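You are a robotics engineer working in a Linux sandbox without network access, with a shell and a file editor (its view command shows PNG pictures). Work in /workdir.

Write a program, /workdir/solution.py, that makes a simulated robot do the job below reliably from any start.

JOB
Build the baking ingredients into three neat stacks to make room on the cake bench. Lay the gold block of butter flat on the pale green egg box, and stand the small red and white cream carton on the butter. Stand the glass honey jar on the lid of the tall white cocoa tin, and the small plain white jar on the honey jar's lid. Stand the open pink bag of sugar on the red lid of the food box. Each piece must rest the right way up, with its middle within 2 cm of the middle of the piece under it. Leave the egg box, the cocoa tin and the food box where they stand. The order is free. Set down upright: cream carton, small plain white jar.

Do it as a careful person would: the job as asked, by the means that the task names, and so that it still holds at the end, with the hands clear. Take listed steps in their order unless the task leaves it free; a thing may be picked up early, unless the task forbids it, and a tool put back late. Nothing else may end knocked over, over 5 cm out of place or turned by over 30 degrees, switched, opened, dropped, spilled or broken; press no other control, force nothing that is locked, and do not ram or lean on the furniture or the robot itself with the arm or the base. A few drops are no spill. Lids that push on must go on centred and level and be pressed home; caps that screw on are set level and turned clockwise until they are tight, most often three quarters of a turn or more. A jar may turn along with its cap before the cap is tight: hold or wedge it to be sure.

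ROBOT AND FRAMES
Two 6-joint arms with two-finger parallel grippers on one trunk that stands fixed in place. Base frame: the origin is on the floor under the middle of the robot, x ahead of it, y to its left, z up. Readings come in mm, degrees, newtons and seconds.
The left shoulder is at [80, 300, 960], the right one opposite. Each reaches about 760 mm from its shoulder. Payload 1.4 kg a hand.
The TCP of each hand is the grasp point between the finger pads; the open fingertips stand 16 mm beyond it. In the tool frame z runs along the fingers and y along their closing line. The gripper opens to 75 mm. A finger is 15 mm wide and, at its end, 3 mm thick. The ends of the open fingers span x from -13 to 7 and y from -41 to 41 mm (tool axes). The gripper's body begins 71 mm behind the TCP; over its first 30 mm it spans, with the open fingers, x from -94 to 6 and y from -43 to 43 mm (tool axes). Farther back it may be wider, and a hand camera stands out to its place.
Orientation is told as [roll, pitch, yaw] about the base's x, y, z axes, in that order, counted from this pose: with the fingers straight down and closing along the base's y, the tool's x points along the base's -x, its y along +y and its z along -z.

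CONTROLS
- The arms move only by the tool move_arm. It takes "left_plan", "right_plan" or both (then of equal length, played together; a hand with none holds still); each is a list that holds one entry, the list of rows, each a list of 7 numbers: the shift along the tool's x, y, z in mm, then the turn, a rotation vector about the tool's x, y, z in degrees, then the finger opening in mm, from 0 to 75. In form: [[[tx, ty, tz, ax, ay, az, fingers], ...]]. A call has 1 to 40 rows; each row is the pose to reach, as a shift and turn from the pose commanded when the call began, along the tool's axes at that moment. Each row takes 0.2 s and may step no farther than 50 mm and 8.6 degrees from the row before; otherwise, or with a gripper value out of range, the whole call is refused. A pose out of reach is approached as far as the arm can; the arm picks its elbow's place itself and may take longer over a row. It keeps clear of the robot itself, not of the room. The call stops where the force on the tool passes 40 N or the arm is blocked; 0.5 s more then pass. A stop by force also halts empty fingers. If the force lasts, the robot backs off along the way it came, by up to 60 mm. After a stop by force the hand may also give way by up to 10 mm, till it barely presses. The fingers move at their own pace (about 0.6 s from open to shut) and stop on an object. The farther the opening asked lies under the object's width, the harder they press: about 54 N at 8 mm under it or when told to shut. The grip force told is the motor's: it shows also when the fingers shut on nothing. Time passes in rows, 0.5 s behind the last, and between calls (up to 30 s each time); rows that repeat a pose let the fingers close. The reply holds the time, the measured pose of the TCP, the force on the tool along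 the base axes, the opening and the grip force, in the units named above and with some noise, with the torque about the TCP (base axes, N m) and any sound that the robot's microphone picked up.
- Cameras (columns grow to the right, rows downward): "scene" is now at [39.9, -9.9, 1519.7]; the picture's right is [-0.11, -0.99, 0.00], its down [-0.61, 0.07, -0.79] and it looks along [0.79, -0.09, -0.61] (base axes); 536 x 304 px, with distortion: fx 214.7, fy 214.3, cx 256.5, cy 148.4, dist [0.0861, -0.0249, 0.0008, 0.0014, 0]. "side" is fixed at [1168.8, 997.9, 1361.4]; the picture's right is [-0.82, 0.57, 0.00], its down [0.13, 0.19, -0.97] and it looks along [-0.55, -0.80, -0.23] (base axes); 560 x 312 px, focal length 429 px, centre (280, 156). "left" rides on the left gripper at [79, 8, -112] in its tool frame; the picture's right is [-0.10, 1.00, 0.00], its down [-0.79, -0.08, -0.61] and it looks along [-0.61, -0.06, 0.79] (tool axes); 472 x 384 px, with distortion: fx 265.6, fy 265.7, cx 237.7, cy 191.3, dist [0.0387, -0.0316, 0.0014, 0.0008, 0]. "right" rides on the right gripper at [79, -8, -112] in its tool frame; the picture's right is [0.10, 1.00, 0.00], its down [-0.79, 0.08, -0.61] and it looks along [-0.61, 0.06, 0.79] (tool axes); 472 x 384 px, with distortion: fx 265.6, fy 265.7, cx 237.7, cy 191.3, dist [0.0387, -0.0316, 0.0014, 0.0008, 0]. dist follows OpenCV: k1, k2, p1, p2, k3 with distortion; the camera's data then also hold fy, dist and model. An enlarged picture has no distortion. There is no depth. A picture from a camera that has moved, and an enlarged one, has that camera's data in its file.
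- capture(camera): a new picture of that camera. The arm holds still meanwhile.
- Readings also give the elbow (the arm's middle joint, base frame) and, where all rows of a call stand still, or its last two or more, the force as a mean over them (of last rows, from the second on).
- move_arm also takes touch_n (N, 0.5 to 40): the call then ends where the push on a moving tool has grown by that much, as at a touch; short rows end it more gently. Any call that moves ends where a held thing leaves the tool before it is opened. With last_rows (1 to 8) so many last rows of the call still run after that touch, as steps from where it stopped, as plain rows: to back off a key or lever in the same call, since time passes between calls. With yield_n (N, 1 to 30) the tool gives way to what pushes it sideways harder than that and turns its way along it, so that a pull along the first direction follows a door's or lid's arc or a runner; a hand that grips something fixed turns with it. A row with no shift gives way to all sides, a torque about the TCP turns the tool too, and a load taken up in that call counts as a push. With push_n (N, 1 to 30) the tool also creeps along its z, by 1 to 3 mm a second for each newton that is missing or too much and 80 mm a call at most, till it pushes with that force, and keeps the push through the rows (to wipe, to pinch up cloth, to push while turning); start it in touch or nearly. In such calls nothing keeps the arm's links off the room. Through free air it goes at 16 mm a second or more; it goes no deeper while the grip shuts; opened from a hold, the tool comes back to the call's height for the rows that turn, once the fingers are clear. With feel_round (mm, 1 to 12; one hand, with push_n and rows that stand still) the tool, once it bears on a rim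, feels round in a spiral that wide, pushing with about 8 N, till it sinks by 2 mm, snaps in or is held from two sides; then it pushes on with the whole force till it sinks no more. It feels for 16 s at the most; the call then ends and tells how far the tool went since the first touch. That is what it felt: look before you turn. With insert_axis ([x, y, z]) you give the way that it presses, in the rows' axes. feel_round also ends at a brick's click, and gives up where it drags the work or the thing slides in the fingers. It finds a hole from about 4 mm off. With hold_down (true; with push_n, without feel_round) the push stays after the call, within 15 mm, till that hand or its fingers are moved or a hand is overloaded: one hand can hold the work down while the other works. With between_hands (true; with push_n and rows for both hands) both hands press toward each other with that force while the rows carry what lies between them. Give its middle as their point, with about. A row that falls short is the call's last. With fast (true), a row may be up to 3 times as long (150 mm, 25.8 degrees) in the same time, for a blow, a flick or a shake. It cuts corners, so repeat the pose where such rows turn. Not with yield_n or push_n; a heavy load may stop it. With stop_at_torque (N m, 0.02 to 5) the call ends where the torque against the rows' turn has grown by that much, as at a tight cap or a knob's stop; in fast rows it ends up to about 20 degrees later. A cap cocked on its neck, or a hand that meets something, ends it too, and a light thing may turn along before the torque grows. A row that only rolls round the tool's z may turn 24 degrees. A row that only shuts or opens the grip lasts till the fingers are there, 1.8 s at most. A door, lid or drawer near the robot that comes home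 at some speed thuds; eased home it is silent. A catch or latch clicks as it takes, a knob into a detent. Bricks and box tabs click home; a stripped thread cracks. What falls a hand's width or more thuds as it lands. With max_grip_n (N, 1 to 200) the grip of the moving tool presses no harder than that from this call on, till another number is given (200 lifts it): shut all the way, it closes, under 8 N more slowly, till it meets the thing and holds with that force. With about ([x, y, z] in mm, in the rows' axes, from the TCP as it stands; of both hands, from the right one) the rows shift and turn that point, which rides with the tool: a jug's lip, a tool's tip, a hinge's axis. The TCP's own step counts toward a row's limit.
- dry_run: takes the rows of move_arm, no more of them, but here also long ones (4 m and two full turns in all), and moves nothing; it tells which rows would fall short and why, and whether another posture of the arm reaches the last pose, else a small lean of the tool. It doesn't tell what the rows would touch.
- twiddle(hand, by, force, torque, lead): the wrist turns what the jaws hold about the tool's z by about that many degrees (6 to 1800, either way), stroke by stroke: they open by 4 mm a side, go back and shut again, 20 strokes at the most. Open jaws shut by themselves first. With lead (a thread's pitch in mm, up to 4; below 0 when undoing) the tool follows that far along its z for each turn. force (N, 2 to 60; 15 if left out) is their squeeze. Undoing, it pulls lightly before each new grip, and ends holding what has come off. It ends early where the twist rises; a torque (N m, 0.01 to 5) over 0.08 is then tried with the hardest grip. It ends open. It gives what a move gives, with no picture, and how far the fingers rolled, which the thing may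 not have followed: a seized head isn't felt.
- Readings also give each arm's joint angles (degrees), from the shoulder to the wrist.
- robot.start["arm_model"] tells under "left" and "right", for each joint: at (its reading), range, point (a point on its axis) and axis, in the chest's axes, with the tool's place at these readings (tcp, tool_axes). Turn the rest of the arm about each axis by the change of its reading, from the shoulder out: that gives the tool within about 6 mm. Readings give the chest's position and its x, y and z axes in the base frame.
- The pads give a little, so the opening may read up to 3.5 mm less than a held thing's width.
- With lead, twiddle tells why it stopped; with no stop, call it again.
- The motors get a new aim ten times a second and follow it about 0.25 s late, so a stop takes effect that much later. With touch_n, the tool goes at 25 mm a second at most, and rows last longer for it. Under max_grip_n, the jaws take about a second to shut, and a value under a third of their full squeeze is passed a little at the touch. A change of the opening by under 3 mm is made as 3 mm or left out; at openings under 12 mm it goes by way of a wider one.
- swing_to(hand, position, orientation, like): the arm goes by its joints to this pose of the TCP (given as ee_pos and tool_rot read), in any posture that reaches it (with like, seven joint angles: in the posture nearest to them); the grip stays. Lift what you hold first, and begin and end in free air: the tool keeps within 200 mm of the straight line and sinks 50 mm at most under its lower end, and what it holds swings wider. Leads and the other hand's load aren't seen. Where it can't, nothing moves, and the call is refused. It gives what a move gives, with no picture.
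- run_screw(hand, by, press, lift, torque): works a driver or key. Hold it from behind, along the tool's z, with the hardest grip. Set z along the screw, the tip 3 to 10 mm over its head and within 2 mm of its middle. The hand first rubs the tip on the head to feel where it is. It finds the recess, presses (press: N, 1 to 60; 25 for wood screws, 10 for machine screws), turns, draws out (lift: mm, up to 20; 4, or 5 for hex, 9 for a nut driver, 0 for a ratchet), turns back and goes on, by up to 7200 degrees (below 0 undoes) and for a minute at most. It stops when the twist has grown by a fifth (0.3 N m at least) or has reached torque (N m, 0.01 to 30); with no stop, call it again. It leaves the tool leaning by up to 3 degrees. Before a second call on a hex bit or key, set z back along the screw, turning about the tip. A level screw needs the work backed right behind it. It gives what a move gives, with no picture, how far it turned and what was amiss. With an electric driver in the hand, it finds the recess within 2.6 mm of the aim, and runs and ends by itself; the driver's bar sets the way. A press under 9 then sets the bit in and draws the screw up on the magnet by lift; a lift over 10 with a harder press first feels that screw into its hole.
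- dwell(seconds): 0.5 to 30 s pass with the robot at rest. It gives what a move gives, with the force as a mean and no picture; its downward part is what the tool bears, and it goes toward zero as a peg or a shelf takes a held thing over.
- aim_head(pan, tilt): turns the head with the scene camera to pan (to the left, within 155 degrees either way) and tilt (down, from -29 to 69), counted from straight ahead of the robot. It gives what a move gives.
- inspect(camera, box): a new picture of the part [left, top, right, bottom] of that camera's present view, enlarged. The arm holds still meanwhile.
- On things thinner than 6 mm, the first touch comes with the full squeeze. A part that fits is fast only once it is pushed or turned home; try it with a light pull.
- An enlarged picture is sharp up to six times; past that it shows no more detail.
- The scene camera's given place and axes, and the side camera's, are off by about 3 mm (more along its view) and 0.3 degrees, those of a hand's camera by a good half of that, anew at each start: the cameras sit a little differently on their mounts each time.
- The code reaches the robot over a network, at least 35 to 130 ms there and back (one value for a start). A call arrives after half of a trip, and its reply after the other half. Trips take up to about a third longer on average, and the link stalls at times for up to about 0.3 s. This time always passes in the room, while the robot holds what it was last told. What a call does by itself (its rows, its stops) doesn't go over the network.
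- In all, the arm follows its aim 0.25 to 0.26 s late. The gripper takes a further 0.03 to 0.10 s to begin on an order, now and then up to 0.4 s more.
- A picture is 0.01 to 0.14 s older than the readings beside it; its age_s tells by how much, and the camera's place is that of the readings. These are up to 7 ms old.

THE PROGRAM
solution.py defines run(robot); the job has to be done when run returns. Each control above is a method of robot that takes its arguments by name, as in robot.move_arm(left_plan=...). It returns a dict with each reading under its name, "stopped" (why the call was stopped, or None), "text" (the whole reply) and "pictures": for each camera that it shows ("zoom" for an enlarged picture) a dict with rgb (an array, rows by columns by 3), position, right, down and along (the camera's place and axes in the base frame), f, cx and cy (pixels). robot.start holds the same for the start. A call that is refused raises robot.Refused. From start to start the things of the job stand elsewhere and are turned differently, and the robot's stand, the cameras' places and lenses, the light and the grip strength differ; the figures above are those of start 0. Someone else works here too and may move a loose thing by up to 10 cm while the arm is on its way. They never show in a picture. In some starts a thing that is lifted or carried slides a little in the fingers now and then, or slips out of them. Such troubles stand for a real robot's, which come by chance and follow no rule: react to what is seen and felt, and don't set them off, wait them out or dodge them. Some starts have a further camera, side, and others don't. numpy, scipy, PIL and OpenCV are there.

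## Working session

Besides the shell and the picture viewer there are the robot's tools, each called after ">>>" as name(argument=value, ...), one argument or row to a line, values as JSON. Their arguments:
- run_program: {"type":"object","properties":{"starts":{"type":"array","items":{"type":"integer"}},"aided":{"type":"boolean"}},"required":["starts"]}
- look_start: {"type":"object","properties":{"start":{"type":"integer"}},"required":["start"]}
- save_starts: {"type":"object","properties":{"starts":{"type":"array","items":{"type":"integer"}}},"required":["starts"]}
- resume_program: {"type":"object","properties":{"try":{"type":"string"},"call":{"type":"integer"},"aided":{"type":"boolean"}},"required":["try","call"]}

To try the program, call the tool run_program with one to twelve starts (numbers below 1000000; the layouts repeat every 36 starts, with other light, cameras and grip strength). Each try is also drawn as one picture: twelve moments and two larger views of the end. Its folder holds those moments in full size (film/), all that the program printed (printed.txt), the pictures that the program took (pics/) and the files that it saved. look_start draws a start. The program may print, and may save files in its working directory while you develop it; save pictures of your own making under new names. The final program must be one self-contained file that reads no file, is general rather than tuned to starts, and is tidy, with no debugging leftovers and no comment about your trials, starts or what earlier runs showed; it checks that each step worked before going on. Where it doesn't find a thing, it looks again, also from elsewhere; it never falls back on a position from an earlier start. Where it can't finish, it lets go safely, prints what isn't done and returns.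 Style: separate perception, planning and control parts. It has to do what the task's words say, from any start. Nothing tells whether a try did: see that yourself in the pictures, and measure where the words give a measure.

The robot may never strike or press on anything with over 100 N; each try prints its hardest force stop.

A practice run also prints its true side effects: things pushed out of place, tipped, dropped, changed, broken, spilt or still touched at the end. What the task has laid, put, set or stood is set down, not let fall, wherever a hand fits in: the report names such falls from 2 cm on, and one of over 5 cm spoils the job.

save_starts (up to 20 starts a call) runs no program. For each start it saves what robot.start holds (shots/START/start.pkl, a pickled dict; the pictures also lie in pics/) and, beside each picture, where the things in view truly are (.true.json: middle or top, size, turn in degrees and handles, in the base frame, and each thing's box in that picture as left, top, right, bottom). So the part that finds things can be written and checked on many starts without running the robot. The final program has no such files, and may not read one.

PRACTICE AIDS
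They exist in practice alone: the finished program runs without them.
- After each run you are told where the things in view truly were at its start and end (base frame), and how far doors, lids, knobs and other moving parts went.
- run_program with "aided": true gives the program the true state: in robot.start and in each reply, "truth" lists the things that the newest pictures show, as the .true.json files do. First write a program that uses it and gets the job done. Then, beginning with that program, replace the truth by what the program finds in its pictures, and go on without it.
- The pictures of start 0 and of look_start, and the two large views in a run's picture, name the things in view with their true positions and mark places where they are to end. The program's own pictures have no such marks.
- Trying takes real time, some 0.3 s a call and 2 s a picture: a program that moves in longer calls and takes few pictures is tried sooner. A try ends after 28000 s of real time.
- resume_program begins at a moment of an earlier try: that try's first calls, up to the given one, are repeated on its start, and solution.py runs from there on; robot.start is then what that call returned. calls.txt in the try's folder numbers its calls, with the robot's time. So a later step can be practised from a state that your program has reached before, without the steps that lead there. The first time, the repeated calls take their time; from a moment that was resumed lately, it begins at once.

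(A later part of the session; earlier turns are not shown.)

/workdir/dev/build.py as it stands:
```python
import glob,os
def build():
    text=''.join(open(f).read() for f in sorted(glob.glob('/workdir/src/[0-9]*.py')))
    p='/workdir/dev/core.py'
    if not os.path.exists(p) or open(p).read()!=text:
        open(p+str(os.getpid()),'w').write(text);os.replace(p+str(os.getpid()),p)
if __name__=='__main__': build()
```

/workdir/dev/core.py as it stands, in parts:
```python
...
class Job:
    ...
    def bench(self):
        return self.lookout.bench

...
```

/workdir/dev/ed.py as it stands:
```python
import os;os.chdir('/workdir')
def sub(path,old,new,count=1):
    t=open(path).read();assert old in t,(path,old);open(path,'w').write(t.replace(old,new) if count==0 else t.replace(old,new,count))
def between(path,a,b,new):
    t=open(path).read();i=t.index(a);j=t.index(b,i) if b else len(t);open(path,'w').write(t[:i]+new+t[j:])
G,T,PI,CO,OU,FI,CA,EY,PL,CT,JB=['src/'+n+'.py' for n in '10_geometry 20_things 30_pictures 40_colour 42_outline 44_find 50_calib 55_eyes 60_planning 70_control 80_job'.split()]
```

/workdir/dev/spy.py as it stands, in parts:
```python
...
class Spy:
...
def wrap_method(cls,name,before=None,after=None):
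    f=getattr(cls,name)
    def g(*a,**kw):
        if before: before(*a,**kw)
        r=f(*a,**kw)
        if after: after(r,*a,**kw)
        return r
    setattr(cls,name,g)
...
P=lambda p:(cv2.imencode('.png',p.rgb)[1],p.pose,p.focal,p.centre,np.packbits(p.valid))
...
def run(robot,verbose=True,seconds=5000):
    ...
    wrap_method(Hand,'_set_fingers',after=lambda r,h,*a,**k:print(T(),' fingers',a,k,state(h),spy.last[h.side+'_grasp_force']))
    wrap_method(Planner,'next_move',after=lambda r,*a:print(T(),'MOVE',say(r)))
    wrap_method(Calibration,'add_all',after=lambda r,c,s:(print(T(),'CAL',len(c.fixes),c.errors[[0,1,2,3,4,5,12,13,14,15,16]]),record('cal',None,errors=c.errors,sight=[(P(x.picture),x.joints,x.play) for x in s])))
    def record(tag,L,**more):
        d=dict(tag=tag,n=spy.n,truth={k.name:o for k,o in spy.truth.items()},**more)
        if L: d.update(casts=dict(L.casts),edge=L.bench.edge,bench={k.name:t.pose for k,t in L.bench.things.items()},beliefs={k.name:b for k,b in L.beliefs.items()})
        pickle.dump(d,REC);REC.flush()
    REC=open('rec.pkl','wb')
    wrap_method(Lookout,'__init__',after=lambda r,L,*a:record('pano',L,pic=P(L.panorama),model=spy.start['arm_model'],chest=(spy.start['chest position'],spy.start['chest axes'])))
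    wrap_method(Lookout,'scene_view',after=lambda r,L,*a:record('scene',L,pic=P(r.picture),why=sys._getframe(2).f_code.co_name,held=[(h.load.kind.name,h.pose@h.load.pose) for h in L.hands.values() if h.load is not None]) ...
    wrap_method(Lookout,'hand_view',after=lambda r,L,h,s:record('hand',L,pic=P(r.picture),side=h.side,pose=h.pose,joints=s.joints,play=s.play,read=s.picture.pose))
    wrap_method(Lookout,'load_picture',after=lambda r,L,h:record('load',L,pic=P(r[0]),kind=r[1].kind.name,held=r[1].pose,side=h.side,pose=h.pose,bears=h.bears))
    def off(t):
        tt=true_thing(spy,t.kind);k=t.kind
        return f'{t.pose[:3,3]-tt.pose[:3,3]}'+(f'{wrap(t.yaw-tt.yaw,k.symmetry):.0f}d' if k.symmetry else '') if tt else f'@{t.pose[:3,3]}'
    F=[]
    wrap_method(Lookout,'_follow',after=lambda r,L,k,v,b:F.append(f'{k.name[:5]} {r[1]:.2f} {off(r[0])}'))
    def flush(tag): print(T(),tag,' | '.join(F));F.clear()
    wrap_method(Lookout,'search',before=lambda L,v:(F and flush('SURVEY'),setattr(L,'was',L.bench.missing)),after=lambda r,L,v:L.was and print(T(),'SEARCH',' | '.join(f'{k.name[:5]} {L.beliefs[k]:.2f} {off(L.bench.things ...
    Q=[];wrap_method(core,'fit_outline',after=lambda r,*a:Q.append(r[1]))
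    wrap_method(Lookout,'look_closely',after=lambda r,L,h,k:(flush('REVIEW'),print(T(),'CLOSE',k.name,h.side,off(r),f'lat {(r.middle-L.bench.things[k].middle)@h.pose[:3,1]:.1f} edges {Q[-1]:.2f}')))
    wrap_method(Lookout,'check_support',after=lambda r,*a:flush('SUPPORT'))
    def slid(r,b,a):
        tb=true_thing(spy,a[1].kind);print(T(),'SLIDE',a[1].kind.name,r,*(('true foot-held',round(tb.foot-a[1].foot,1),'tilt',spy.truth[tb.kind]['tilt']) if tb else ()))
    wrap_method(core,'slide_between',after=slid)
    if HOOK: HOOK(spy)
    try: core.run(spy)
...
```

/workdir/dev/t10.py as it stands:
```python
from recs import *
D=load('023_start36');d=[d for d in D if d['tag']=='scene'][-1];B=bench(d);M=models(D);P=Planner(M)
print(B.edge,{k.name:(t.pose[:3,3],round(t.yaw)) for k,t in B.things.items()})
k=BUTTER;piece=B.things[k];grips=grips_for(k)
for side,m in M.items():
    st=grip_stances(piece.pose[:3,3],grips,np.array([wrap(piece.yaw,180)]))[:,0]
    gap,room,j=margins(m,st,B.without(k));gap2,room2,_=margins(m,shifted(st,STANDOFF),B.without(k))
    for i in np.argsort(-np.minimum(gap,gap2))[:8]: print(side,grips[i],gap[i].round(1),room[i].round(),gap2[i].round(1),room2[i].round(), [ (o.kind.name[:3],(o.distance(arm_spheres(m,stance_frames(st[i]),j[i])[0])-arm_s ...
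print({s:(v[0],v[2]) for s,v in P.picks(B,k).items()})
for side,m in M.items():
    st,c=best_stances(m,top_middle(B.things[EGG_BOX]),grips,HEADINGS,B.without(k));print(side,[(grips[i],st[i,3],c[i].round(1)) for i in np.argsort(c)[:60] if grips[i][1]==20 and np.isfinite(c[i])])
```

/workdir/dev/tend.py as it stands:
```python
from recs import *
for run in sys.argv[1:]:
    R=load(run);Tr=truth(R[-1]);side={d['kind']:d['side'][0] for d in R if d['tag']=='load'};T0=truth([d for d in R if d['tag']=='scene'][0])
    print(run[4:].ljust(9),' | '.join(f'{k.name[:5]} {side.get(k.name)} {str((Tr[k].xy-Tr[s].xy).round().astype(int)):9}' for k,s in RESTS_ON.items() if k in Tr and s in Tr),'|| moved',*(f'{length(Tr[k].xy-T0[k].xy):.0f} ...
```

```bash
cd /workdir && export OMP_NUM_THREADS=1 && cat > /tmp/e.py <<'EOF'
import sys; sys.path.insert(0,'/workdir/dev')
from ed import *
S='dev/spy.py'
sub(S,"pic=P(L.panorama)","pic=P(L.last_view.picture)")
sub(S,"""after=lambda r,L,k,v,b:F.append(f'{k.name[:5]} {r[1]:.2f} {off(r[0])}'))""","""after=lambda r,L,k,v:F.append(f'follow {k.name[:5]} {off(r) if r else "GONE"}'))
    wrap_method(core,'likeness',after=lambda r,t,*a:F.append(f'~{t.kind.name[:5]} '+('?' if r is None else f'{r:.2f}')))""")
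sub(S,"""before=lambda L,v:(F and flush('SURVEY'),setattr(L,'was',L.bench.missing))""","""before=lambda L,v:setattr(L,'was',L.bench.missing)""")
sub(S,"""    Q=[];""","""    wrap_method(Lookout,'survey',after=lambda r,L:(flush('SURVEY'),record('bench',L)))
    Q=[];""")
sub(S,"def slid(r,b,a):","def slid(r,b,a,bench):")
EOF
python3 /tmp/e.py && python3 dev/build.py && cd dev && time timeout 500 python3 mock2.py 0; cut -c1-250 /workdir/tmp/mock_start0/log.txt | tail -40; timeout 200 python3 t10.py | cut -c1-250 | tail -5
```

```text
[  83.4 #78] SURVEY ~food  1.00 | ~cream 1.00 | ~bag o 1.00 | ~cocoa 1.00 | ~honey 1.00 | ~butte 1.00 | ~egg b 1.00 | ~small 1.00
[  83.4 #78] MOVE honey jar:right grip[50.  0. 75.] pick[ 547.3 -212.7  960.    12. ] place[ 680.7 -304.7 1088.5    0. ] cost 0.0
[  88.1 #79]   go 1 42.0 r at[ 474.3 -231.   987.1] err[-2.5  2.2 -6.4  0.   1.  -0.2] dq[ 1.1  0.3 -0.3  0.6  1.   1. ] gap 6  open 75.0 f[-1.1 -0.6 -0.1]
[  89.0 #80]   go 1 10.0 r at[ 469.4 -229.2  977.5] err[ 2.3  0.5  3.2  0.1 -0.4 -0.3] dq[ 1.2  0.3 -0.4  0.6  1.   1. ] gap 6  open 75.0 f[-1.1 -0.6 -0.1]
[  89.9 #81]   go 1 10.0 r at[ 471.7 -229.   981.2] err[ 0.   0.2 -0.5  0.   0.1 -0.1] dq[ 1.1  0.3 -0.4  0.6  1.   1. ] gap 6  open 75.0 f[-1.1 -0.6 -0.1]
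[  89.9 #81]  settled 0.6 F [4.8 2.7 0.9 0.8 3.2 1.8] b [ 8.   0.5 -2.9  5.9  7.7  8. ]
[  89.9 #86] REVIEW ~food  1.00 | ~cream 1.00 | ~bag o 1.00 | ~cocoa 1.00 | ~honey 1.00 | ~butte 1.00 | ~egg b 1.00 | ~small 1.00
[  89.9 #86] CLOSE honey jar right [ 6.3 -1.7  0. ] lat 0.0 edges 0.00
[  91.4 #87]   go 1 10.0 r at[ 490.8 -224.6  975.7] err[-0.1 -0.1 -0.2  0.   0.1 -0. ] dq[ 1.1  0.3 -0.4  0.6  1.   1. ] gap 6  open 75.0 f[-1.1 -0.6 -0.1]
[  91.4 #87]  settled 0.3 F [4.6 2.6 0.8 0.6 3.  2. ] b [ 7.9  0.5 -2.9  6.   7.6  8. ]
[  93.9 #88]   go 1 10.0 r at[ 547.3 -211.6  960.2] err[ 0.1 -1.  -0.2  0.   0.  -0. ] dq[ 0.9  0.3 -0.3  0.5  0.8  0.9] gap 7  open 75.0 f[-1.1 -0.6 -0.1]
[  93.9 #88]  settled 1.1 F [3.8 2.7 0.6 0.8 2.2 1.9] b [ 7.4  0.5 -2.8  5.9  7.1  7.9]
[  95.2 #89]  fingers (0.0,) {'max_grip_n': 50} r at[ 547.3 -211.6  960.2] err[ 0.1 -1.  -0.2  0.   0.  -0. ] dq[ 0.9  0.3 -0.3  0.5  0.8  0.9] gap 7  open 58 f[-1.1 -0.6 -0.1] 0.0
[  96.5 #90]  fingers (75.0,) {} r at[ 547.3 -211.6  960.2] err[ 0.1 -1.  -0.2  0.   0.  -0. ] dq[ 0.9  0.3 -0.3  0.5  0.8  0.9] gap 7  open 75.0 f[-1.1 -0.6 -0.1] 0.0
[  99.8 #91]   go 1 10.0 r at[ 471.5 -231.3  983.1] err[ 0.2  3.6 -2.1  0.1  0.3  0.1] dq[ 1.1  0.3 -0.3  0.6  1.   1. ] gap 6  open 75.0 f[-1.1 -0.6 -0.1]
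Trying again: the fingers did not close on the honey jar.
[ 104.5 #92]   go 1 42.0 r at[ 131.5 -524.7 1031.4] err[-1.5  4.7 -1.4  0.3 -0.1  0. ] dq[ 0.7 -0.6  0.7  0.7  0.6  0.7] gap 6  open 75.0 f[-1.1 -0.6 -0.1]
[ 104.5 #101] SURVEY ~food  1.00 | ~cream 1.00 | ~bag o 1.00 | ~cocoa 1.00 | ~honey 1.00 | ~butte 1.00 | ~egg b 1.00 | ~small 1.00
[ 104.5 #101] MOVE honey jar:right grip[50.  0. 90.] pick[ 547.3 -212.7  960.    12. ] place[ 680.7 -304.7 1088.5    0. ] cost 0.0
[ 109.6 #102]   go 1 42.0 r at[ 469.1 -234.   959.3] err[-0.   4.7  0.7  0.1 -0.  -0. ] dq[ 1.9 -0.1 -0.2  0.7  1.9  0.7] gap 9  open 75.0 f[-1.1 -0.6 -0.1]
[ 110.5 #103]   go 1 10.0 r at[ 468.6 -230.1  959.4] err[ 0.4  0.8  0.6 -0.  -0.1 -0.6] dq[ 1.9 -0.1 -0.3  0.7  1.9  0.7] gap 9  open 75.0 f[-1.1 -0.6 -0.1]
[ 110.5 #103]  settled 1.1 F [9.6 0.5 1.7 0.7 5.5 0.9] b [ 8.  -0.8 -0.8  6.6  8.   7.8]
[ 110.5 #108] REVIEW ~food  1.00 | ~cream 1.00 | ~bag o 1.00 | ~cocoa 1.00 | ~honey 1.00 | ~butte 1.00 | ~egg b 1.00 | ~small 1.00
[ 110.5 #108] CLOSE honey jar right [ 6.3 -1.7  0. ] lat 0.0 edges 0.00
[ 112.0 #109]   go 1 10.0 r at[ 488.4 -225.   959.9] err[ 0.3 -0.1  0.1 -0.  -0.  -0.3] dq[ 1.8 -0.  -0.3  0.7  1.7  0.7] gap 9  open 75.0 f[-1.1 -0.6 -0.1]
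[ 112.0 #109]  settled 0.3 F [10.3  0.7  1.8  0.5  7.6  0.9] b [ 8.  -0.7 -0.9  6.5  8.   7.8]
[ 114.7 #110]   go 1 10.0 r at[ 546.8 -210.9  960.5] err[ 0.5 -1.8 -0.5 -0.  -0.  -0.2] dq[ 1.4  0.1 -0.3  0.6  1.4  0.7] gap 9  open 75.0 f[-1.1 -0.6 -0.1]
[ 114.7 #110]  settled 1.9 F [9.3 1.3 2.  0.5 7.4 0.9] b [ 7.3 -0.3 -1.   6.1  7.8  7.8]
[ 116.0 #111]  fingers (0.0,) {'max_grip_n': 50} r at[ 546.8 -210.9  960.5] err[ 0.5 -1.8 -0.5 -0.  -0.  -0.2] dq[ 1.4  0.1 -0.3  0.6  1.4  0.7] gap 9  open 58 f[-1.1 -0.6 -0.1] 0.0
[ 117.3 #112]  fingers (75.0,) {} r at[ 546.8 -210.9  960.5] err[ 0.5 -1.8 -0.5 -0.  -0.  -0.2] dq[ 1.4  0.1 -0.3  0.6  1.4  0.7] gap 9  open 75.0 f[-1.1 -0.6 -0.1] 0.0
[ 120.6 #113]   go 1 10.0 r at[ 468.6 -236.7  959.1] err[-0.1  9.2  1.4 -0.  -0.2  0.2] dq[ 1.9 -0.1 -0.2  0.7  1.9  0.7] gap 9  open 75.0 f[-1.1 -0.6 -0.1]
Trying again: the fingers did not close on the honey jar.
[ 125.7 #114]   go 1 42.0 r at[ 130.8 -525.3 1032. ] err[-0.8  5.3 -2.   0.4 -0.2  0. ] dq[ 0.8 -1.   1.1  0.6  0.4  0.7] gap 8  open 75.0 f[-1.1 -0.6 -0.1]
[ 125.7 #123] SURVEY ~food  1.00 | ~cream 1.00 | ~bag o 1.00 | ~cocoa 1.00 | ~honey 1.00 | ~butte 1.00 | ~egg b 1.00 | ~small 1.00
Not done: the bag of sugar does not stand on the middle of the food box.
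Not done: the butter does not stand on the middle of the egg box.
Not done: the cream carton does not stand on the middle of the butter.
Not done: the honey jar does not stand on the middle of the cocoa tin.
Not done: the small jar does not stand on the middle of the honey jar.
[ 125.7 #123] END cpu 34.716345619
       [26., 30., 80.],
       [26., 30., 85.],
       [26., 30., 90.]]), array([25.3, 11.6, 17.6, 13. , 13.1, 13.2, 13.2, 30.1, 15.2, 15.4, 15.5, 14.9, 13.6, 12. , 10.5, 25.3, 11.6, 17. , 17.7, 13.1, 13.2, 13.3, 13.3, 27.9, 15.3, 15.4, 15.5, 14.9, 13.7, 12.1, 10.5]))}
left [(array([26., 20., 85.]), np.float64(-18.0), np.float64(0.0)), (array([26., 20., 80.]), np.float64(-18.0), np.float64(0.0)), (array([26., 20., 75.]), np.float64(-18.0), np.float64(0.0)), (array([26., 20., 70.]), np.float64(-18.0), np.float64(0.1
right [(array([26., 20., 75.]), np.float64(42.0), np.float64(0.0)), (array([26., 20., 80.]), np.float64(42.0), np.float64(0.0)), (array([26., 20., 85.]), np.float64(36.0), np.float64(0.0)), (array([26., 20., 70.]), np.float64(42.0), np.float64(0.1)),
real	0m34.446s
user	0m30.527s
sys	0m4.367s
```

>>> run_program(
  starts=[36,47,39,9,40,41,43,44],
  aided=true,
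)

```text
start 36: the program ran to its end; ended at 366 s after 217 calls; force stops 0; side effects: none; picture: runs/024_start36/film.png
truly, at the start (base frame, mm): butter pack middle [515.0, 21.0, 930.0], turned 0.0 degrees; egg box middle [551.0, 128.0, 945.0], turned 0.0 degrees; light cream carton middle [563.0, 272.0, 976.0], turned 133.0 degrees; honey jar middle [541.0, -211.0, 958.0], turned -40.0 degrees; lid middle [677.0, -300.0, 1030.0], turned 132.0 degrees; small jar middle [580.0, -330.0, 943.0], turned -90.0 degrees; lid middle [541.0, -211.0, 1002.0], turned -40.0 degrees; bag of sugar middle [526.0, -85.0, 979.0], turned 0.0 degrees; lid middle [710.0, -90.0, 969.0], turned -90.0 degrees; jar lid middle [580.0, -330.0, 973.0], turned -90.0 degrees; cocoa tin middle [677.0, -300.0, 973.0], turned 132.0 degrees; lid middle [563.0, 272.0, 1041.0], turned 133.0 degrees; top tool unit drawer middle [712.0, -335.0, 780.0], slid to 0.0 (shut 0.0, open 475.0); food box middle [710.0, -90.0, 940.0], turned -90.0 degrees; second tool unit drawer middle [712.0, -335.0, 636.0], slid to 0.0 (shut 0.0, open 475.0); left tin cupboard door middle [514.0, 414.0, 511.0], turned to 0.0 degrees (shut 0.0, open 108.0)
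truly, at the end (base frame, mm): butter pack middle [551.0, 128.0, 1000.0], turned -18.0 degrees; egg box middle [551.0, 128.0, 945.0], turned 0.0 degrees; light cream carton middle [551.0, 128.0, 1086.0], turned 163.0 degrees; honey jar middle [674.0, -301.0, 1087.0], turned -53.0 degrees; lid middle [677.0, -300.0, 1030.0], turned 132.0 degrees; small jar middle [678.0, -303.0, 1172.0], turned -84.0 degrees; lid middle [674.0, -301.0, 1132.0], turned -53.0 degrees; bag of sugar middle [712.0, -90.0, 1047.0], turned 19.0 degrees; lid middle [710.0, -90.0, 969.0], turned -90.0 degrees
truly, parts that move: top tool unit drawer slides from 0 (shut) to 475 (open) mm: 0 at the start, 0 to 0 on the way, 0 at the end; second tool unit drawer slides from 0 (shut) to 475 (open) mm: 0 at the start, 0 to 0 on the way, 0 at the end; left tin cupboard door turns from 0 (shut) to 108 (open) degrees: 0 at the start, 0 to 0 on the way, 0 at the end; turntable plate turns from 0 (shut) to 360 (open) degrees: 0 at the start, 0 to 0 on the way, 0 at the end; right tin cupboard door turns from 0 (shut) to 108 (open) degrees: 0 at the start, 0 to 0 on the way, 0 at the end

start 47: the program ran to its end; ended at 414 s after 249 calls; force stops 0; side effects: none; picture: runs/024_start47/film.png
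truly, at the start (base frame, mm): butter pack middle [568.0, 35.0, 930.0], turned 0.0 degrees; egg box middle [639.0, 284.0, 945.0], turned -47.0 degrees; light cream carton middle [521.0, 133.0, 976.0], turned -106.0 degrees; honey jar middle [548.0, -163.0, 958.0], turned 137.0 degrees; lid middle [677.0, -337.0, 1030.0], turned 36.0 degrees; small jar middle [580.0, -280.0, 943.0], turned -90.0 degrees; lid middle [548.0, -163.0, 1002.0], turned 137.0 degrees; bag of sugar middle [555.0, -49.0, 979.0], turned 0.0 degrees; lid middle [710.0, -40.0, 969.0], turned -90.0 degrees; jar lid middle [580.0, -280.0, 973.0], turned -90.0 degrees; lid middle [521.0, 133.0, 1041.0], turned -106.0 degrees; cocoa tin middle [677.0, -337.0, 973.0], turned 36.0 degrees; top tool unit drawer middle [712.0, -285.0, 780.0], slid to 0.0 (shut 0.0, open 475.0); second tool unit drawer middle [712.0, -285.0, 636.0], slid to 0.0 (shut 0.0, open 475.0); food box middle [710.0, -40.0, 940.0], turned -90.0 degrees; right tin cupboard door middle [514.0, 166.0, 511.0], turned to 0.0 degrees (shut 0.0, open 108.0)
truly, at the end (base frame, mm): butter pack middle [640.0, 285.0, 1000.0], turned 0.0 degrees; egg box middle [639.0, 284.0, 945.0], turned -48.0 degrees; light cream carton middle [641.0, 288.0, 1086.0], turned -90.0 degrees; honey jar middle [676.0, -338.0, 1087.0], turned 113.0 degrees; lid middle [677.0, -337.0, 1030.0], turned 36.0 degrees; small jar middle [676.0, -336.0, 1172.0], turned -96.0 degrees; lid middle [676.0, -338.0, 1132.0], turned 113.0 degrees; bag of sugar middle [712.0, -40.0, 1047.0], turned 24.0 degrees; lid middle [709.0, -41.0, 969.0], turned -90.0 degrees
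truly, parts that move: top tool unit drawer slides from 0 (shut) to 475 (open) mm: 0 at the start, 0 to 0 on the way, 0 at the end; second tool unit drawer slides from 0 (shut) to 475 (open) mm: 0 at the start, 0 to 0 on the way, 0 at the end; right tin cupboard door turns from 0 (shut) to 108 (open) degrees: 0 at the start, 0 to 0 on the way, 0 at the end; turntable plate turns from 0 (shut) to 360 (open) degrees: 0 at the start, 0 to 0 on the way, 0 at the end

start 39: the program ran to its end; ended at 991 s after 535 calls; force stops 0; side effects: none; picture: runs/024_start39/film.png
truly, at the start (base frame, mm): butter pack middle [472.0, 62.0, 930.0], turned 0.0 degrees; egg box middle [585.0, 187.0, 945.0], turned -91.0 degrees; light cream carton middle [477.0, 161.0, 976.0], turned -39.0 degrees; honey jar middle [492.0, -154.0, 958.0], turned -124.0 degrees; lid middle [614.0, -197.0, 1030.0], turned -178.0 degrees; small jar middle [530.0, -280.0, 943.0], turned -90.0 degrees; lid middle [492.0, -154.0, 1002.0], turned -124.0 degrees; bag of sugar middle [479.0, -25.0, 979.0], turned 0.0 degrees; lid middle [660.0, -40.0, 969.0], turned -90.0 degrees; jar lid middle [530.0, -280.0, 973.0], turned -90.0 degrees; lid middle [477.0, 161.0, 1041.0], turned -39.0 degrees; cocoa tin middle [614.0, -197.0, 973.0], turned -178.0 degrees; top tool unit drawer middle [662.0, -285.0, 780.0], slid to 0.0 (shut 0.0, open 475.0); second tool unit drawer middle [662.0, -285.0, 636.0], slid to 0.0 (shut 0.0, open 475.0); right tin cupboard door middle [464.0, 166.0, 511.0], turned to 0.0 degrees (shut 0.0, open 108.0); food box middle [660.0, -40.0, 940.0], turned -90.0 degrees
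truly, at the end (base frame, mm): butter pack middle [585.0, 188.0, 1000.0], turned -60.0 degrees; egg box middle [585.0, 187.0, 945.0], turned -91.0 degrees; light cream carton middle [586.0, 187.0, 1086.0], turned -13.0 degrees; honey jar middle [617.0, -196.0, 1087.0], turned -130.0 degrees; lid middle [614.0, -197.0, 1030.0], turned -178.0 degrees; small jar middle [473.0, -93.0, 943.0], turned -63.0 degrees; lid middle [617.0, -196.0, 1132.0], turned -130.0 degrees; bag of sugar middle [663.0, -44.0, 1047.0], turned 25.0 degrees; lid middle [660.0, -40.0, 969.0], turned -90.0 degrees
truly, parts that move: top tool unit drawer slides from 0 (shut) to 475 (open) mm: 0 at the start, 0 to 0 on the way, 0 at the end; second tool unit drawer slides from 0 (shut) to 475 (open) mm: 0 at the start, 0 to 0 on the way, 0 at the end; right tin cupboard door turns from 0 (shut) to 108 (open) degrees: 0 at the start, 0 to 0 on the way, 0 at the end; turntable plate turns from 0 (shut) to 360 (open) degrees: 0 at the start, 0 to 0 on the way, 0 at the end

start 9: the program ran to its end; ended at 449 s after 273 calls; force stops 0; side effects: none; picture: runs/024_start9/film.png
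truly, at the start (base frame, mm): butter pack middle [530.0, 142.0, 930.0], turned 0.0 degrees; egg box middle [677.0, 257.0, 945.0], turned -92.0 degrees; light cream carton middle [530.0, 268.0, 976.0], turned 139.0 degrees; honey jar middle [560.0, -130.0, 958.0], turned -90.0 degrees; lid middle [680.0, -214.0, 1030.0], turned -94.0 degrees; lid middle [560.0, -130.0, 1002.0], turned -90.0 degrees; bag of sugar middle [597.0, -46.0, 979.0], turned 0.0 degrees; lid middle [710.0, 10.0, 969.0], turned -90.0 degrees; jar lid middle [580.0, -230.0, 973.0], turned -90.0 degrees; lid middle [530.0, 268.0, 1041.0], turned 139.0 degrees; cocoa tin middle [680.0, -214.0, 973.0], turned -94.0 degrees; top tool unit drawer middle [712.0, -235.0, 780.0], slid to 0.0 (shut 0.0, open 475.0); second tool unit drawer middle [712.0, -235.0, 636.0], slid to 0.0 (shut 0.0, open 475.0); right tin cupboard door middle [514.0, 216.0, 511.0], turned to 0.0 degrees (shut 0.0, open 108.0); food box middle [710.0, 10.0, 940.0], turned -90.0 degrees
truly, at the end (base frame, mm): butter pack middle [675.0, 259.0, 1000.0], turned 48.0 degrees; egg box middle [677.0, 257.0, 945.0], turned -91.0 degrees; light cream carton middle [670.0, 259.0, 1086.0], turned 180.0 degrees; honey jar middle [676.0, -218.0, 1087.0], turned -100.0 degrees; lid middle [680.0, -214.0, 1030.0], turned -94.0 degrees; lid middle [676.0, -218.0, 1132.0], turned -100.0 degrees; bag of sugar middle [711.0, 14.0, 1047.0], turned -23.0 degrees; lid middle [710.0, 10.0, 969.0], turned -90.0 degrees
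truly, parts that move: top tool unit drawer slides from 0 (shut) to 475 (open) mm: 0 at the start, 0 to 0 on the way, 0 at the end; second tool unit drawer slides from 0 (shut) to 475 (open) mm: 0 at the start, 0 to 0 on the way, 0 at the end; right tin cupboard door turns from 0 (shut) to 108 (open) degrees: 0 at the start, 0 to 0 on the way, 0 at the end; turntable plate turns from 0 (shut) to 360 (open) degrees: 0 at the start, 0 to 0 on the way, 0 at the end

start 40: the program ran to its end; ended at 366 s after 210 calls; force stops 0; side effects: none; picture: runs/024_start40/film.png
truly, at the start (base frame, mm): butter pack middle [414.0, 31.0, 930.0], turned 0.0 degrees; egg box middle [593.0, 184.0, 945.0], turned 88.0 degrees; light cream carton middle [469.0, 164.0, 976.0], turned 1.0 degrees; honey jar middle [472.0, -175.0, 958.0], turned 88.0 degrees; lid middle [574.0, -221.0, 1030.0], turned -166.0 degrees; small jar middle [480.0, -280.0, 943.0], turned -90.0 degrees; lid middle [472.0, -175.0, 1002.0], turned 88.0 degrees; bag of sugar middle [494.0, -73.0, 979.0], turned 0.0 degrees; lid middle [610.0, -40.0, 969.0], turned -90.0 degrees; jar lid middle [480.0, -280.0, 973.0], turned -90.0 degrees; lid middle [469.0, 164.0, 1041.0], turned 1.0 degrees; cocoa tin middle [574.0, -221.0, 973.0], turned -166.0 degrees; top tool unit drawer middle [612.0, -285.0, 780.0], slid to 0.0 (shut 0.0, open 475.0); second tool unit drawer middle [612.0, -285.0, 636.0], slid to 0.0 (shut 0.0, open 475.0); food box middle [610.0, -40.0, 940.0], turned -90.0 degrees; right tin cupboard door middle [414.0, 166.0, 511.0], turned to 0.0 degrees (shut 0.0, open 108.0)
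truly, at the end (base frame, mm): butter pack middle [593.0, 183.0, 1000.0], turned -11.0 degrees; egg box middle [593.0, 184.0, 945.0], turned 88.0 degrees; light cream carton middle [590.0, 183.0, 1086.0], turned -11.0 degrees; honey jar middle [576.0, -222.0, 1087.0], turned 88.0 degrees; lid middle [574.0, -221.0, 1030.0], turned -166.0 degrees; small jar middle [575.0, -221.0, 1172.0], turned -92.0 degrees; lid middle [576.0, -222.0, 1132.0], turned 88.0 degrees; bag of sugar middle [611.0, -42.0, 1047.0], turned 25.0 degrees; lid middle [610.0, -40.0, 969.0], turned -90.0 degrees
truly, parts that move: top tool unit drawer slides from 0 (shut) to 475 (open) mm: 0 at the start, 0 to 0 on the way, 0 at the end; second tool unit drawer slides from 0 (shut) to 475 (open) mm: 0 at the start, 0 to 0 on the way, 0 at the end; right tin cupboard door turns from 0 (shut) to 108 (open) degrees: 0 at the start, 0 to 0 on the way, 0 at the end; turntable plate turns from 0 (shut) to 360 (open) degrees: 0 at the start, -0.3 to 0 on the way, -0.3 at the end

start 41: the program ran to its end; ended at 458 s after 287 calls; force stops 0; side effects: none; picture: runs/024_start41/film.png
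truly, at the start (base frame, mm): butter pack middle [505.0, 24.0, 930.0], turned 0.0 degrees; egg box middle [635.0, 135.0, 945.0], turned -81.0 degrees; light cream carton middle [518.0, 219.0, 976.0], turned 123.0 degrees; honey jar middle [534.0, -218.0, 958.0], turned 8.0 degrees; lid middle [652.0, -257.0, 1030.0], turned 19.0 degrees; small jar middle [530.0, -330.0, 943.0], turned -90.0 degrees; lid middle [534.0, -218.0, 1002.0], turned 8.0 degrees; bag of sugar middle [527.0, -98.0, 979.0], turned 0.0 degrees; lid middle [660.0, -90.0, 969.0], turned -90.0 degrees; jar lid middle [530.0, -330.0, 973.0], turned -90.0 degrees; lid middle [518.0, 219.0, 1041.0], turned 123.0 degrees; cocoa tin middle [652.0, -257.0, 973.0], turned 19.0 degrees; top tool unit drawer middle [662.0, -335.0, 780.0], slid to 0.0 (shut 0.0, open 475.0); food box middle [660.0, -90.0, 940.0], turned -90.0 degrees; left tin cupboard door middle [464.0, 414.0, 511.0], turned to 0.0 degrees (shut 0.0, open 108.0); second tool unit drawer middle [662.0, -335.0, 636.0], slid to 0.0 (shut 0.0, open 475.0)
truly, at the end (base frame, mm): butter pack middle [632.0, 133.0, 1000.0], turned 24.0 degrees; egg box middle [635.0, 135.0, 945.0], turned -81.0 degrees; light cream carton middle [628.0, 134.0, 1086.0], turned 72.0 degrees; honey jar middle [654.0, -260.0, 1087.0], turned 10.0 degrees; lid middle [652.0, -257.0, 1030.0], turned 19.0 degrees; small jar middle [651.0, -262.0, 1172.0], turned -78.0 degrees; lid middle [654.0, -260.0, 1132.0], turned 10.0 degrees; bag of sugar middle [659.0, -92.0, 1047.0], turned 17.0 degrees; lid middle [659.0, -90.0, 969.0], turned -90.0 degrees
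truly, parts that move: top tool unit drawer slides from 0 (shut) to 475 (open) mm: 0 at the start, 0 to 0 on the way, 0 at the end; left tin cupboard door turns from 0 (shut) to 108 (open) degrees: 0 at the start, 0 to 0 on the way, 0 at the end; second tool unit drawer slides from 0 (shut) to 475 (open) mm: 0 at the start, 0 to 0 on the way, 0 at the end; turntable plate turns from 0 (shut) to 360 (open) degrees: 0 at the start, 0 to 0 on the way, 0 at the end; right tin cupboard door turns from 0 (shut) to 108 (open) degrees: 0 at the start, 0 to 0 on the way, 0 at the end

start 43: the program ran to its end; ended at 415 s after 238 calls; force stops 0; side effects: none; picture: runs/024_start43/film.png
truly, at the start (base frame, mm): butter pack middle [421.0, 38.0, 930.0], turned 0.0 degrees; egg box middle [590.0, 164.0, 945.0], turned -101.0 degrees; light cream carton middle [413.0, 140.0, 976.0], turned -122.0 degrees; honey jar middle [408.0, -165.0, 958.0], turned -109.0 degrees; lid middle [596.0, -232.0, 1030.0], turned 79.0 degrees; small jar middle [480.0, -280.0, 943.0], turned -90.0 degrees; lid middle [408.0, -165.0, 1002.0], turned -109.0 degrees; bag of sugar middle [444.0, -71.0, 979.0], turned 0.0 degrees; lid middle [610.0, -40.0, 969.0], turned -90.0 degrees; jar lid middle [480.0, -280.0, 973.0], turned -90.0 degrees; lid middle [413.0, 140.0, 1041.0], turned -122.0 degrees; cocoa tin middle [596.0, -232.0, 973.0], turned 79.0 degrees; top tool unit drawer middle [612.0, -285.0, 780.0], slid to 0.0 (shut 0.0, open 475.0); second tool unit drawer middle [612.0, -285.0, 636.0], slid to 0.0 (shut 0.0, open 475.0); food box middle [610.0, -40.0, 940.0], turned -90.0 degrees; right tin cupboard door middle [414.0, 166.0, 511.0], turned to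 0.0 degrees (shut 0.0, open 108.0)
truly, at the end (base frame, mm): butter pack middle [588.0, 164.0, 1000.0], turned -36.0 degrees; egg box middle [590.0, 164.0, 945.0], turned -101.0 degrees; light cream carton middle [586.0, 165.0, 1086.0], turned -101.0 degrees; honey jar middle [596.0, -234.0, 1087.0], turned -121.0 degrees; lid middle [596.0, -232.0, 1030.0], turned 79.0 degrees; small jar middle [604.0, -235.0, 1172.0], turned -84.0 degrees; lid middle [596.0, -234.0, 1132.0], turned -121.0 degrees; bag of sugar middle [610.0, -44.0, 1047.0], turned 25.0 degrees; lid middle [610.0, -40.0, 969.0], turned -90.0 degrees
truly, parts that move: top tool unit drawer slides from 0 (shut) to 475 (open) mm: 0 at the start, 0 to 0 on the way, 0 at the end; second tool unit drawer slides from 0 (shut) to 475 (open) mm: 0 at the start, 0 to 0 on the way, 0 at the end; right tin cupboard door turns from 0 (shut) to 108 (open) degrees: 0 at the start, 0 to 0 on the way, 0 at the end; turntable plate turns from 0 (shut) to 360 (open) degrees: -0.4 at the start, -0.4 to -0.4 on the way, -0.4 at the end

start 44: the program ran to its end; ended at 553 s after 303 calls; force stops 0; side effects: none; picture: runs/024_start44/film.png
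truly, at the start (base frame, mm): butter pack middle [467.0, 22.0, 930.0], turned 0.0 degrees; egg box middle [620.0, 160.0, 945.0], turned -90.0 degrees; light cream carton middle [503.0, 256.0, 976.0], turned -19.0 degrees; honey jar middle [481.0, -178.0, 958.0], turned 6.0 degrees; lid middle [643.0, -266.0, 1030.0], turned 165.0 degrees; small jar middle [530.0, -280.0, 943.0], turned -90.0 degrees; lid middle [481.0, -178.0, 1002.0], turned 6.0 degrees; bag of sugar middle [507.0, -56.0, 979.0], turned 0.0 degrees; lid middle [660.0, -40.0, 969.0], turned -90.0 degrees; jar lid middle [530.0, -280.0, 973.0], turned -90.0 degrees; lid middle [503.0, 256.0, 1041.0], turned -20.0 degrees; cocoa tin middle [643.0, -266.0, 973.0], turned 165.0 degrees; top tool unit drawer middle [662.0, -285.0, 780.0], slid to 0.0 (shut 0.0, open 475.0); right tin cupboard door middle [464.0, 166.0, 511.0], turned to 0.0 degrees (shut 0.0, open 108.0); second tool unit drawer middle [662.0, -285.0, 636.0], slid to 0.0 (shut 0.0, open 475.0); left tin cupboard door middle [464.0, 464.0, 511.0], turned to 0.0 degrees (shut 0.0, open 108.0)
truly, at the end (base frame, mm): butter pack middle [619.0, 161.0, 1000.0], turned -12.0 degrees; egg box middle [620.0, 160.0, 945.0], turned -90.0 degrees; light cream carton middle [615.0, 162.0, 1086.0], turned -11.0 degrees; honey jar middle [641.0, -271.0, 1087.0], turned -5.0 degrees; lid middle [643.0, -266.0, 1030.0], turned 165.0 degrees; small jar middle [642.0, -270.0, 1172.0], turned -91.0 degrees; lid middle [641.0, -271.0, 1132.0], turned -5.0 degrees; bag of sugar middle [661.0, -42.0, 1047.0], turned 25.0 degrees; lid middle [660.0, -40.0, 969.0], turned -90.0 degrees
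truly, parts that move: top tool unit drawer slides from 0 (shut) to 475 (open) mm: 0 at the start, 0 to 0 on the way, 0 at the end; right tin cupboard door turns from 0 (shut) to 108 (open) degrees: 0 at the start, 0 to 0 on the way, 0 at the end; second tool unit drawer slides from 0 (shut) to 475 (open) mm: 0 at the start, 0 to 0 on the way, 0 at the end; left tin cupboard door turns from 0 (shut) to 108 (open) degrees: 0 at the start, 0 to 0 on the way, 0 at the end; turntable plate turns from 0 (shut) to 360 (open) degrees: 0 at the start, 0 to 0 on the way, 0 at the end
```

```bash
cd /workdir; export OMP_NUM_THREADS=1; cd dev; timeout 200 python3 tend.py $(cd ../runs; ls -d 024_*); cd ../runs; for d in 024_*; do echo == $d; grep -E "Trying|Not done|Giving|SEARCH|GONE|Traceback|PARK" $d/log.txt | cut -c1-260 | head -30; done
```

```text
start36   bag o r [2 0]     | butte l [0 0]     | cream l [0 0]     | honey r [-3 -1]   | small r [ 4 -2]   || moved 0 0 0
start39   bag o r [ 3 -4]   | butte l [0 1]     | cream l [ 1 -1]   | honey r [3 1]     | small r [-144  103] || moved 0 0 0
start40   bag o r [ 1 -2]   | butte l [ 0 -1]   | cream l [-3  0]   | honey r [ 2 -1]   | small r [-1  1]   || moved 0 0 0
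start41   bag o r [ 0 -2]   | butte l [-3 -2]   | cream l [-4  1]   | honey r [ 2 -3]   | small r [-3 -2]   || moved 0 1 0
start43   bag o r [ 0 -4]   | butte l [-2  0]   | cream l [-2  1]   | honey r [ 0 -2]   | small r [ 8 -1]   || moved 0 0 0
start44   bag o r [ 1 -2]   | butte l [-1  1]   | cream l [-4  1]   | honey r [-2 -5]   | small r [1 1]     || moved 0 0 0
start47   bag o r [3 1]     | butte l [1 1]     | cream l [1 3]     | honey r [-1 -1]   | small r [0 2]     || moved 0 1 0
start9    bag o l [1 4]     | butte l [-2  2]   | cream l [-5  0]   | honey r [-4 -4]   | small r [ 1 -1]   || moved 0 0 0
== 024_start36
[ 118.7 #70] SEARCH food  0.50 [0.8 1.9 0. ]0d | cream 0.33 [0.4 2.7 0. ]-1d | bag o 0.28 [-0.6  1.6  0. ]-1d | cocoa 0.26 [-2.4  1.9  0. ] | honey 0.25 [-0.2  1.8  0. ] | butte 0.42 [-0.4  3.1  0. ]0d | egg b 0.19 [-0.2  2.3  0. ]0d | small 0.13 [-3.1  2.2  0
== 024_start39
[ 119.4 #74] SEARCH food  0.62 [ 8.1 -2.7  0. ]0d | cream 0.28 [ 6.5 -1.8  0. ]2d | bag o 0.18 [ 6.6 -2.2  0. ]-1d | cocoa 0.26 [ 6.8 -3.   0. ] | honey 0.27 [ 6.5 -2.6  0. ] | butte 0.32 [ 6.4 -0.9  0. ]0d | egg b 0.13 [ 8.4 -1.7  0. ]1d | small 0.13 [ 4.7 -2
Trying again: the fingers did not close on the small jar.
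Trying again: the fingers did not close on the small jar.
[ 390.2 #229] MOVE small jar:right grip[35.  0. 40.] pick[ 534.7 -282.7  945.     0. ] place[471.4 -82.7 945.   30. ] cost 0.0 PARK
Trying again: the fingers did not close on the small jar.
Trying again: the fingers did not close on the small jar.
Trying again: the fingers did not close on the small jar.
Trying again: the fingers did not close on the small jar.
Trying again: the fingers did not close on the small jar.
Trying again: the fingers did not close on the small jar.
Trying again: the fingers did not close on the small jar.
Trying again: the fingers did not close on the small jar.
Trying again: the fingers did not close on the small jar.
Trying again: the fingers did not close on the small jar.
Trying again: the fingers did not close on the small jar.
Trying again: the fingers did not close on the small jar.
Trying again: the fingers did not close on the small jar.
Not done: the small jar does not stand on the middle of the honey jar.
== 024_start40
[ 119.0 #70] SEARCH food  0.39 [-3.8 -4.6  0. ]-0d | cream 0.24 [-2.6 -4.3  0. ]-2d | bag o 0.21 [-4.2 -4.3  0. ]-1d | cocoa 0.35 [-5.2 -4.   0. ] | honey 0.23 [-4.7 -3.8  0. ] | butte 0.30 [-4.  -3.2  0. ]-0d | egg b 0.14 [-3.9 -6.3  0. ]-0d | small 0.19 [-6.
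== 024_start41
[ 117.1 #71] SEARCH food  0.43 [ 2.4 -1.9  0. ]0d | cream 0.31 [ 0.4 -0.9  0. ]-0d | bag o 0.23 [ 1.1 -1.2  0. ]1d | cocoa 0.28 [ 1.7 -2.6  0. ] | honey 0.19 [ 2.2 -2.3  0. ] | butte 0.43 [ 0.7 -0.8  0. ]0d | egg b 0.19 [ 0.  -1.5  0. ]0d | small 0.18 [ 1.1 -3
Trying again: the butter has been moved.
Trying again: the bag of sugar slipped out of the fingers.
Trying again: the honey jar slipped out of the fingers.
== 024_start43
[ 123.0 #71] SEARCH food  0.52 [-2.7  1.5  0. ]0d | cream 0.17 [-3.5  1.3  0. ]-3d | bag o 0.14 [-2.6  0.4  0. ]-2d | cocoa 0.26 [-3.3  2.   0. ] | honey 0.22 [-0.7  2.3  0. ] | butte 0.20 [-2.9  1.2  0. ]0d | egg b 0.14 [-3.9 -0.6  0. ]-0d | small 0.15 [-3.4 
Trying again: the fingers did not close on the small jar.
== 024_start44
[ 122.0 #68] SEARCH food  0.53 [ 3.7 -0.8  0. ]-0d | cream 0.27 [ 5.1 -1.3  0. ]-0d | bag o 0.21 [ 3.  -1.1  0. ]-1d | cocoa 0.33 [ 1.6 -1.3  0. ] | honey 0.19 [ 2.4 -0.1  0. ] | butte 0.44 [3.8 0.7 0. ]0d | egg b 0.26 [ 3.4 -1.1  0. ]0d | small 0.19 [ 1.2 -0.
Trying again: the cream carton slipped out of the fingers.
Trying again: the fingers did not close on the small jar.
Trying again: the fingers did not close on the small jar.
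[ 441.5 #247] MOVE small jar:right grip[35.  0. 45.] pick[ 531.2 -276.6  945.     6. ] place[474.  123.4 945.   48. ] cost 0.0 PARK
== 024_start47
[ 116.1 #68] SEARCH food  0.47 [ 4.7 -1.1  0. ]0d | cream 0.38 [ 2.9 -1.9  0. ]1d | bag o 0.30 [ 3.1 -1.8  0. ]0d | cocoa 0.30 [ 3.  -1.1  0. ] | honey 0.16 [ 4.7 -1.2  0. ] | butte 0.42 [ 3.1 -1.9  0. ]-0d | egg b 0.26 [ 2.9 -1.3  0. ]-0d | small 0.23 [ 3.  -
[ 232.5 #128] MOVE cream carton:left grip[75.  0. 65.] pick[523.9 131.1 985.  -15.4] place[569.1 140.4 985.  -18. ] cost 0.0 PARK
== 024_start9
[ 119.9 #71] SEARCH food  0.38 [-1.3  5.3  0. ]-0d | cream 0.25 [-0.6  3.9  0. ]1d | bag o 0.24 [-1.6  4.5  0. ]-1d | cocoa 0.31 [-1.9  5.1  0. ] | honey 0.09 [1.  6.9 0. ] | butte 0.45 [-1.5  5.3  0. ]1d | egg b 0.19 [-1.7  4.5  0. ]0d | small 0.19 [-1.  6.  
Trying again: the bag of sugar slipped out of the fingers.
Trying again: the butter slipped out of the fingers.
```

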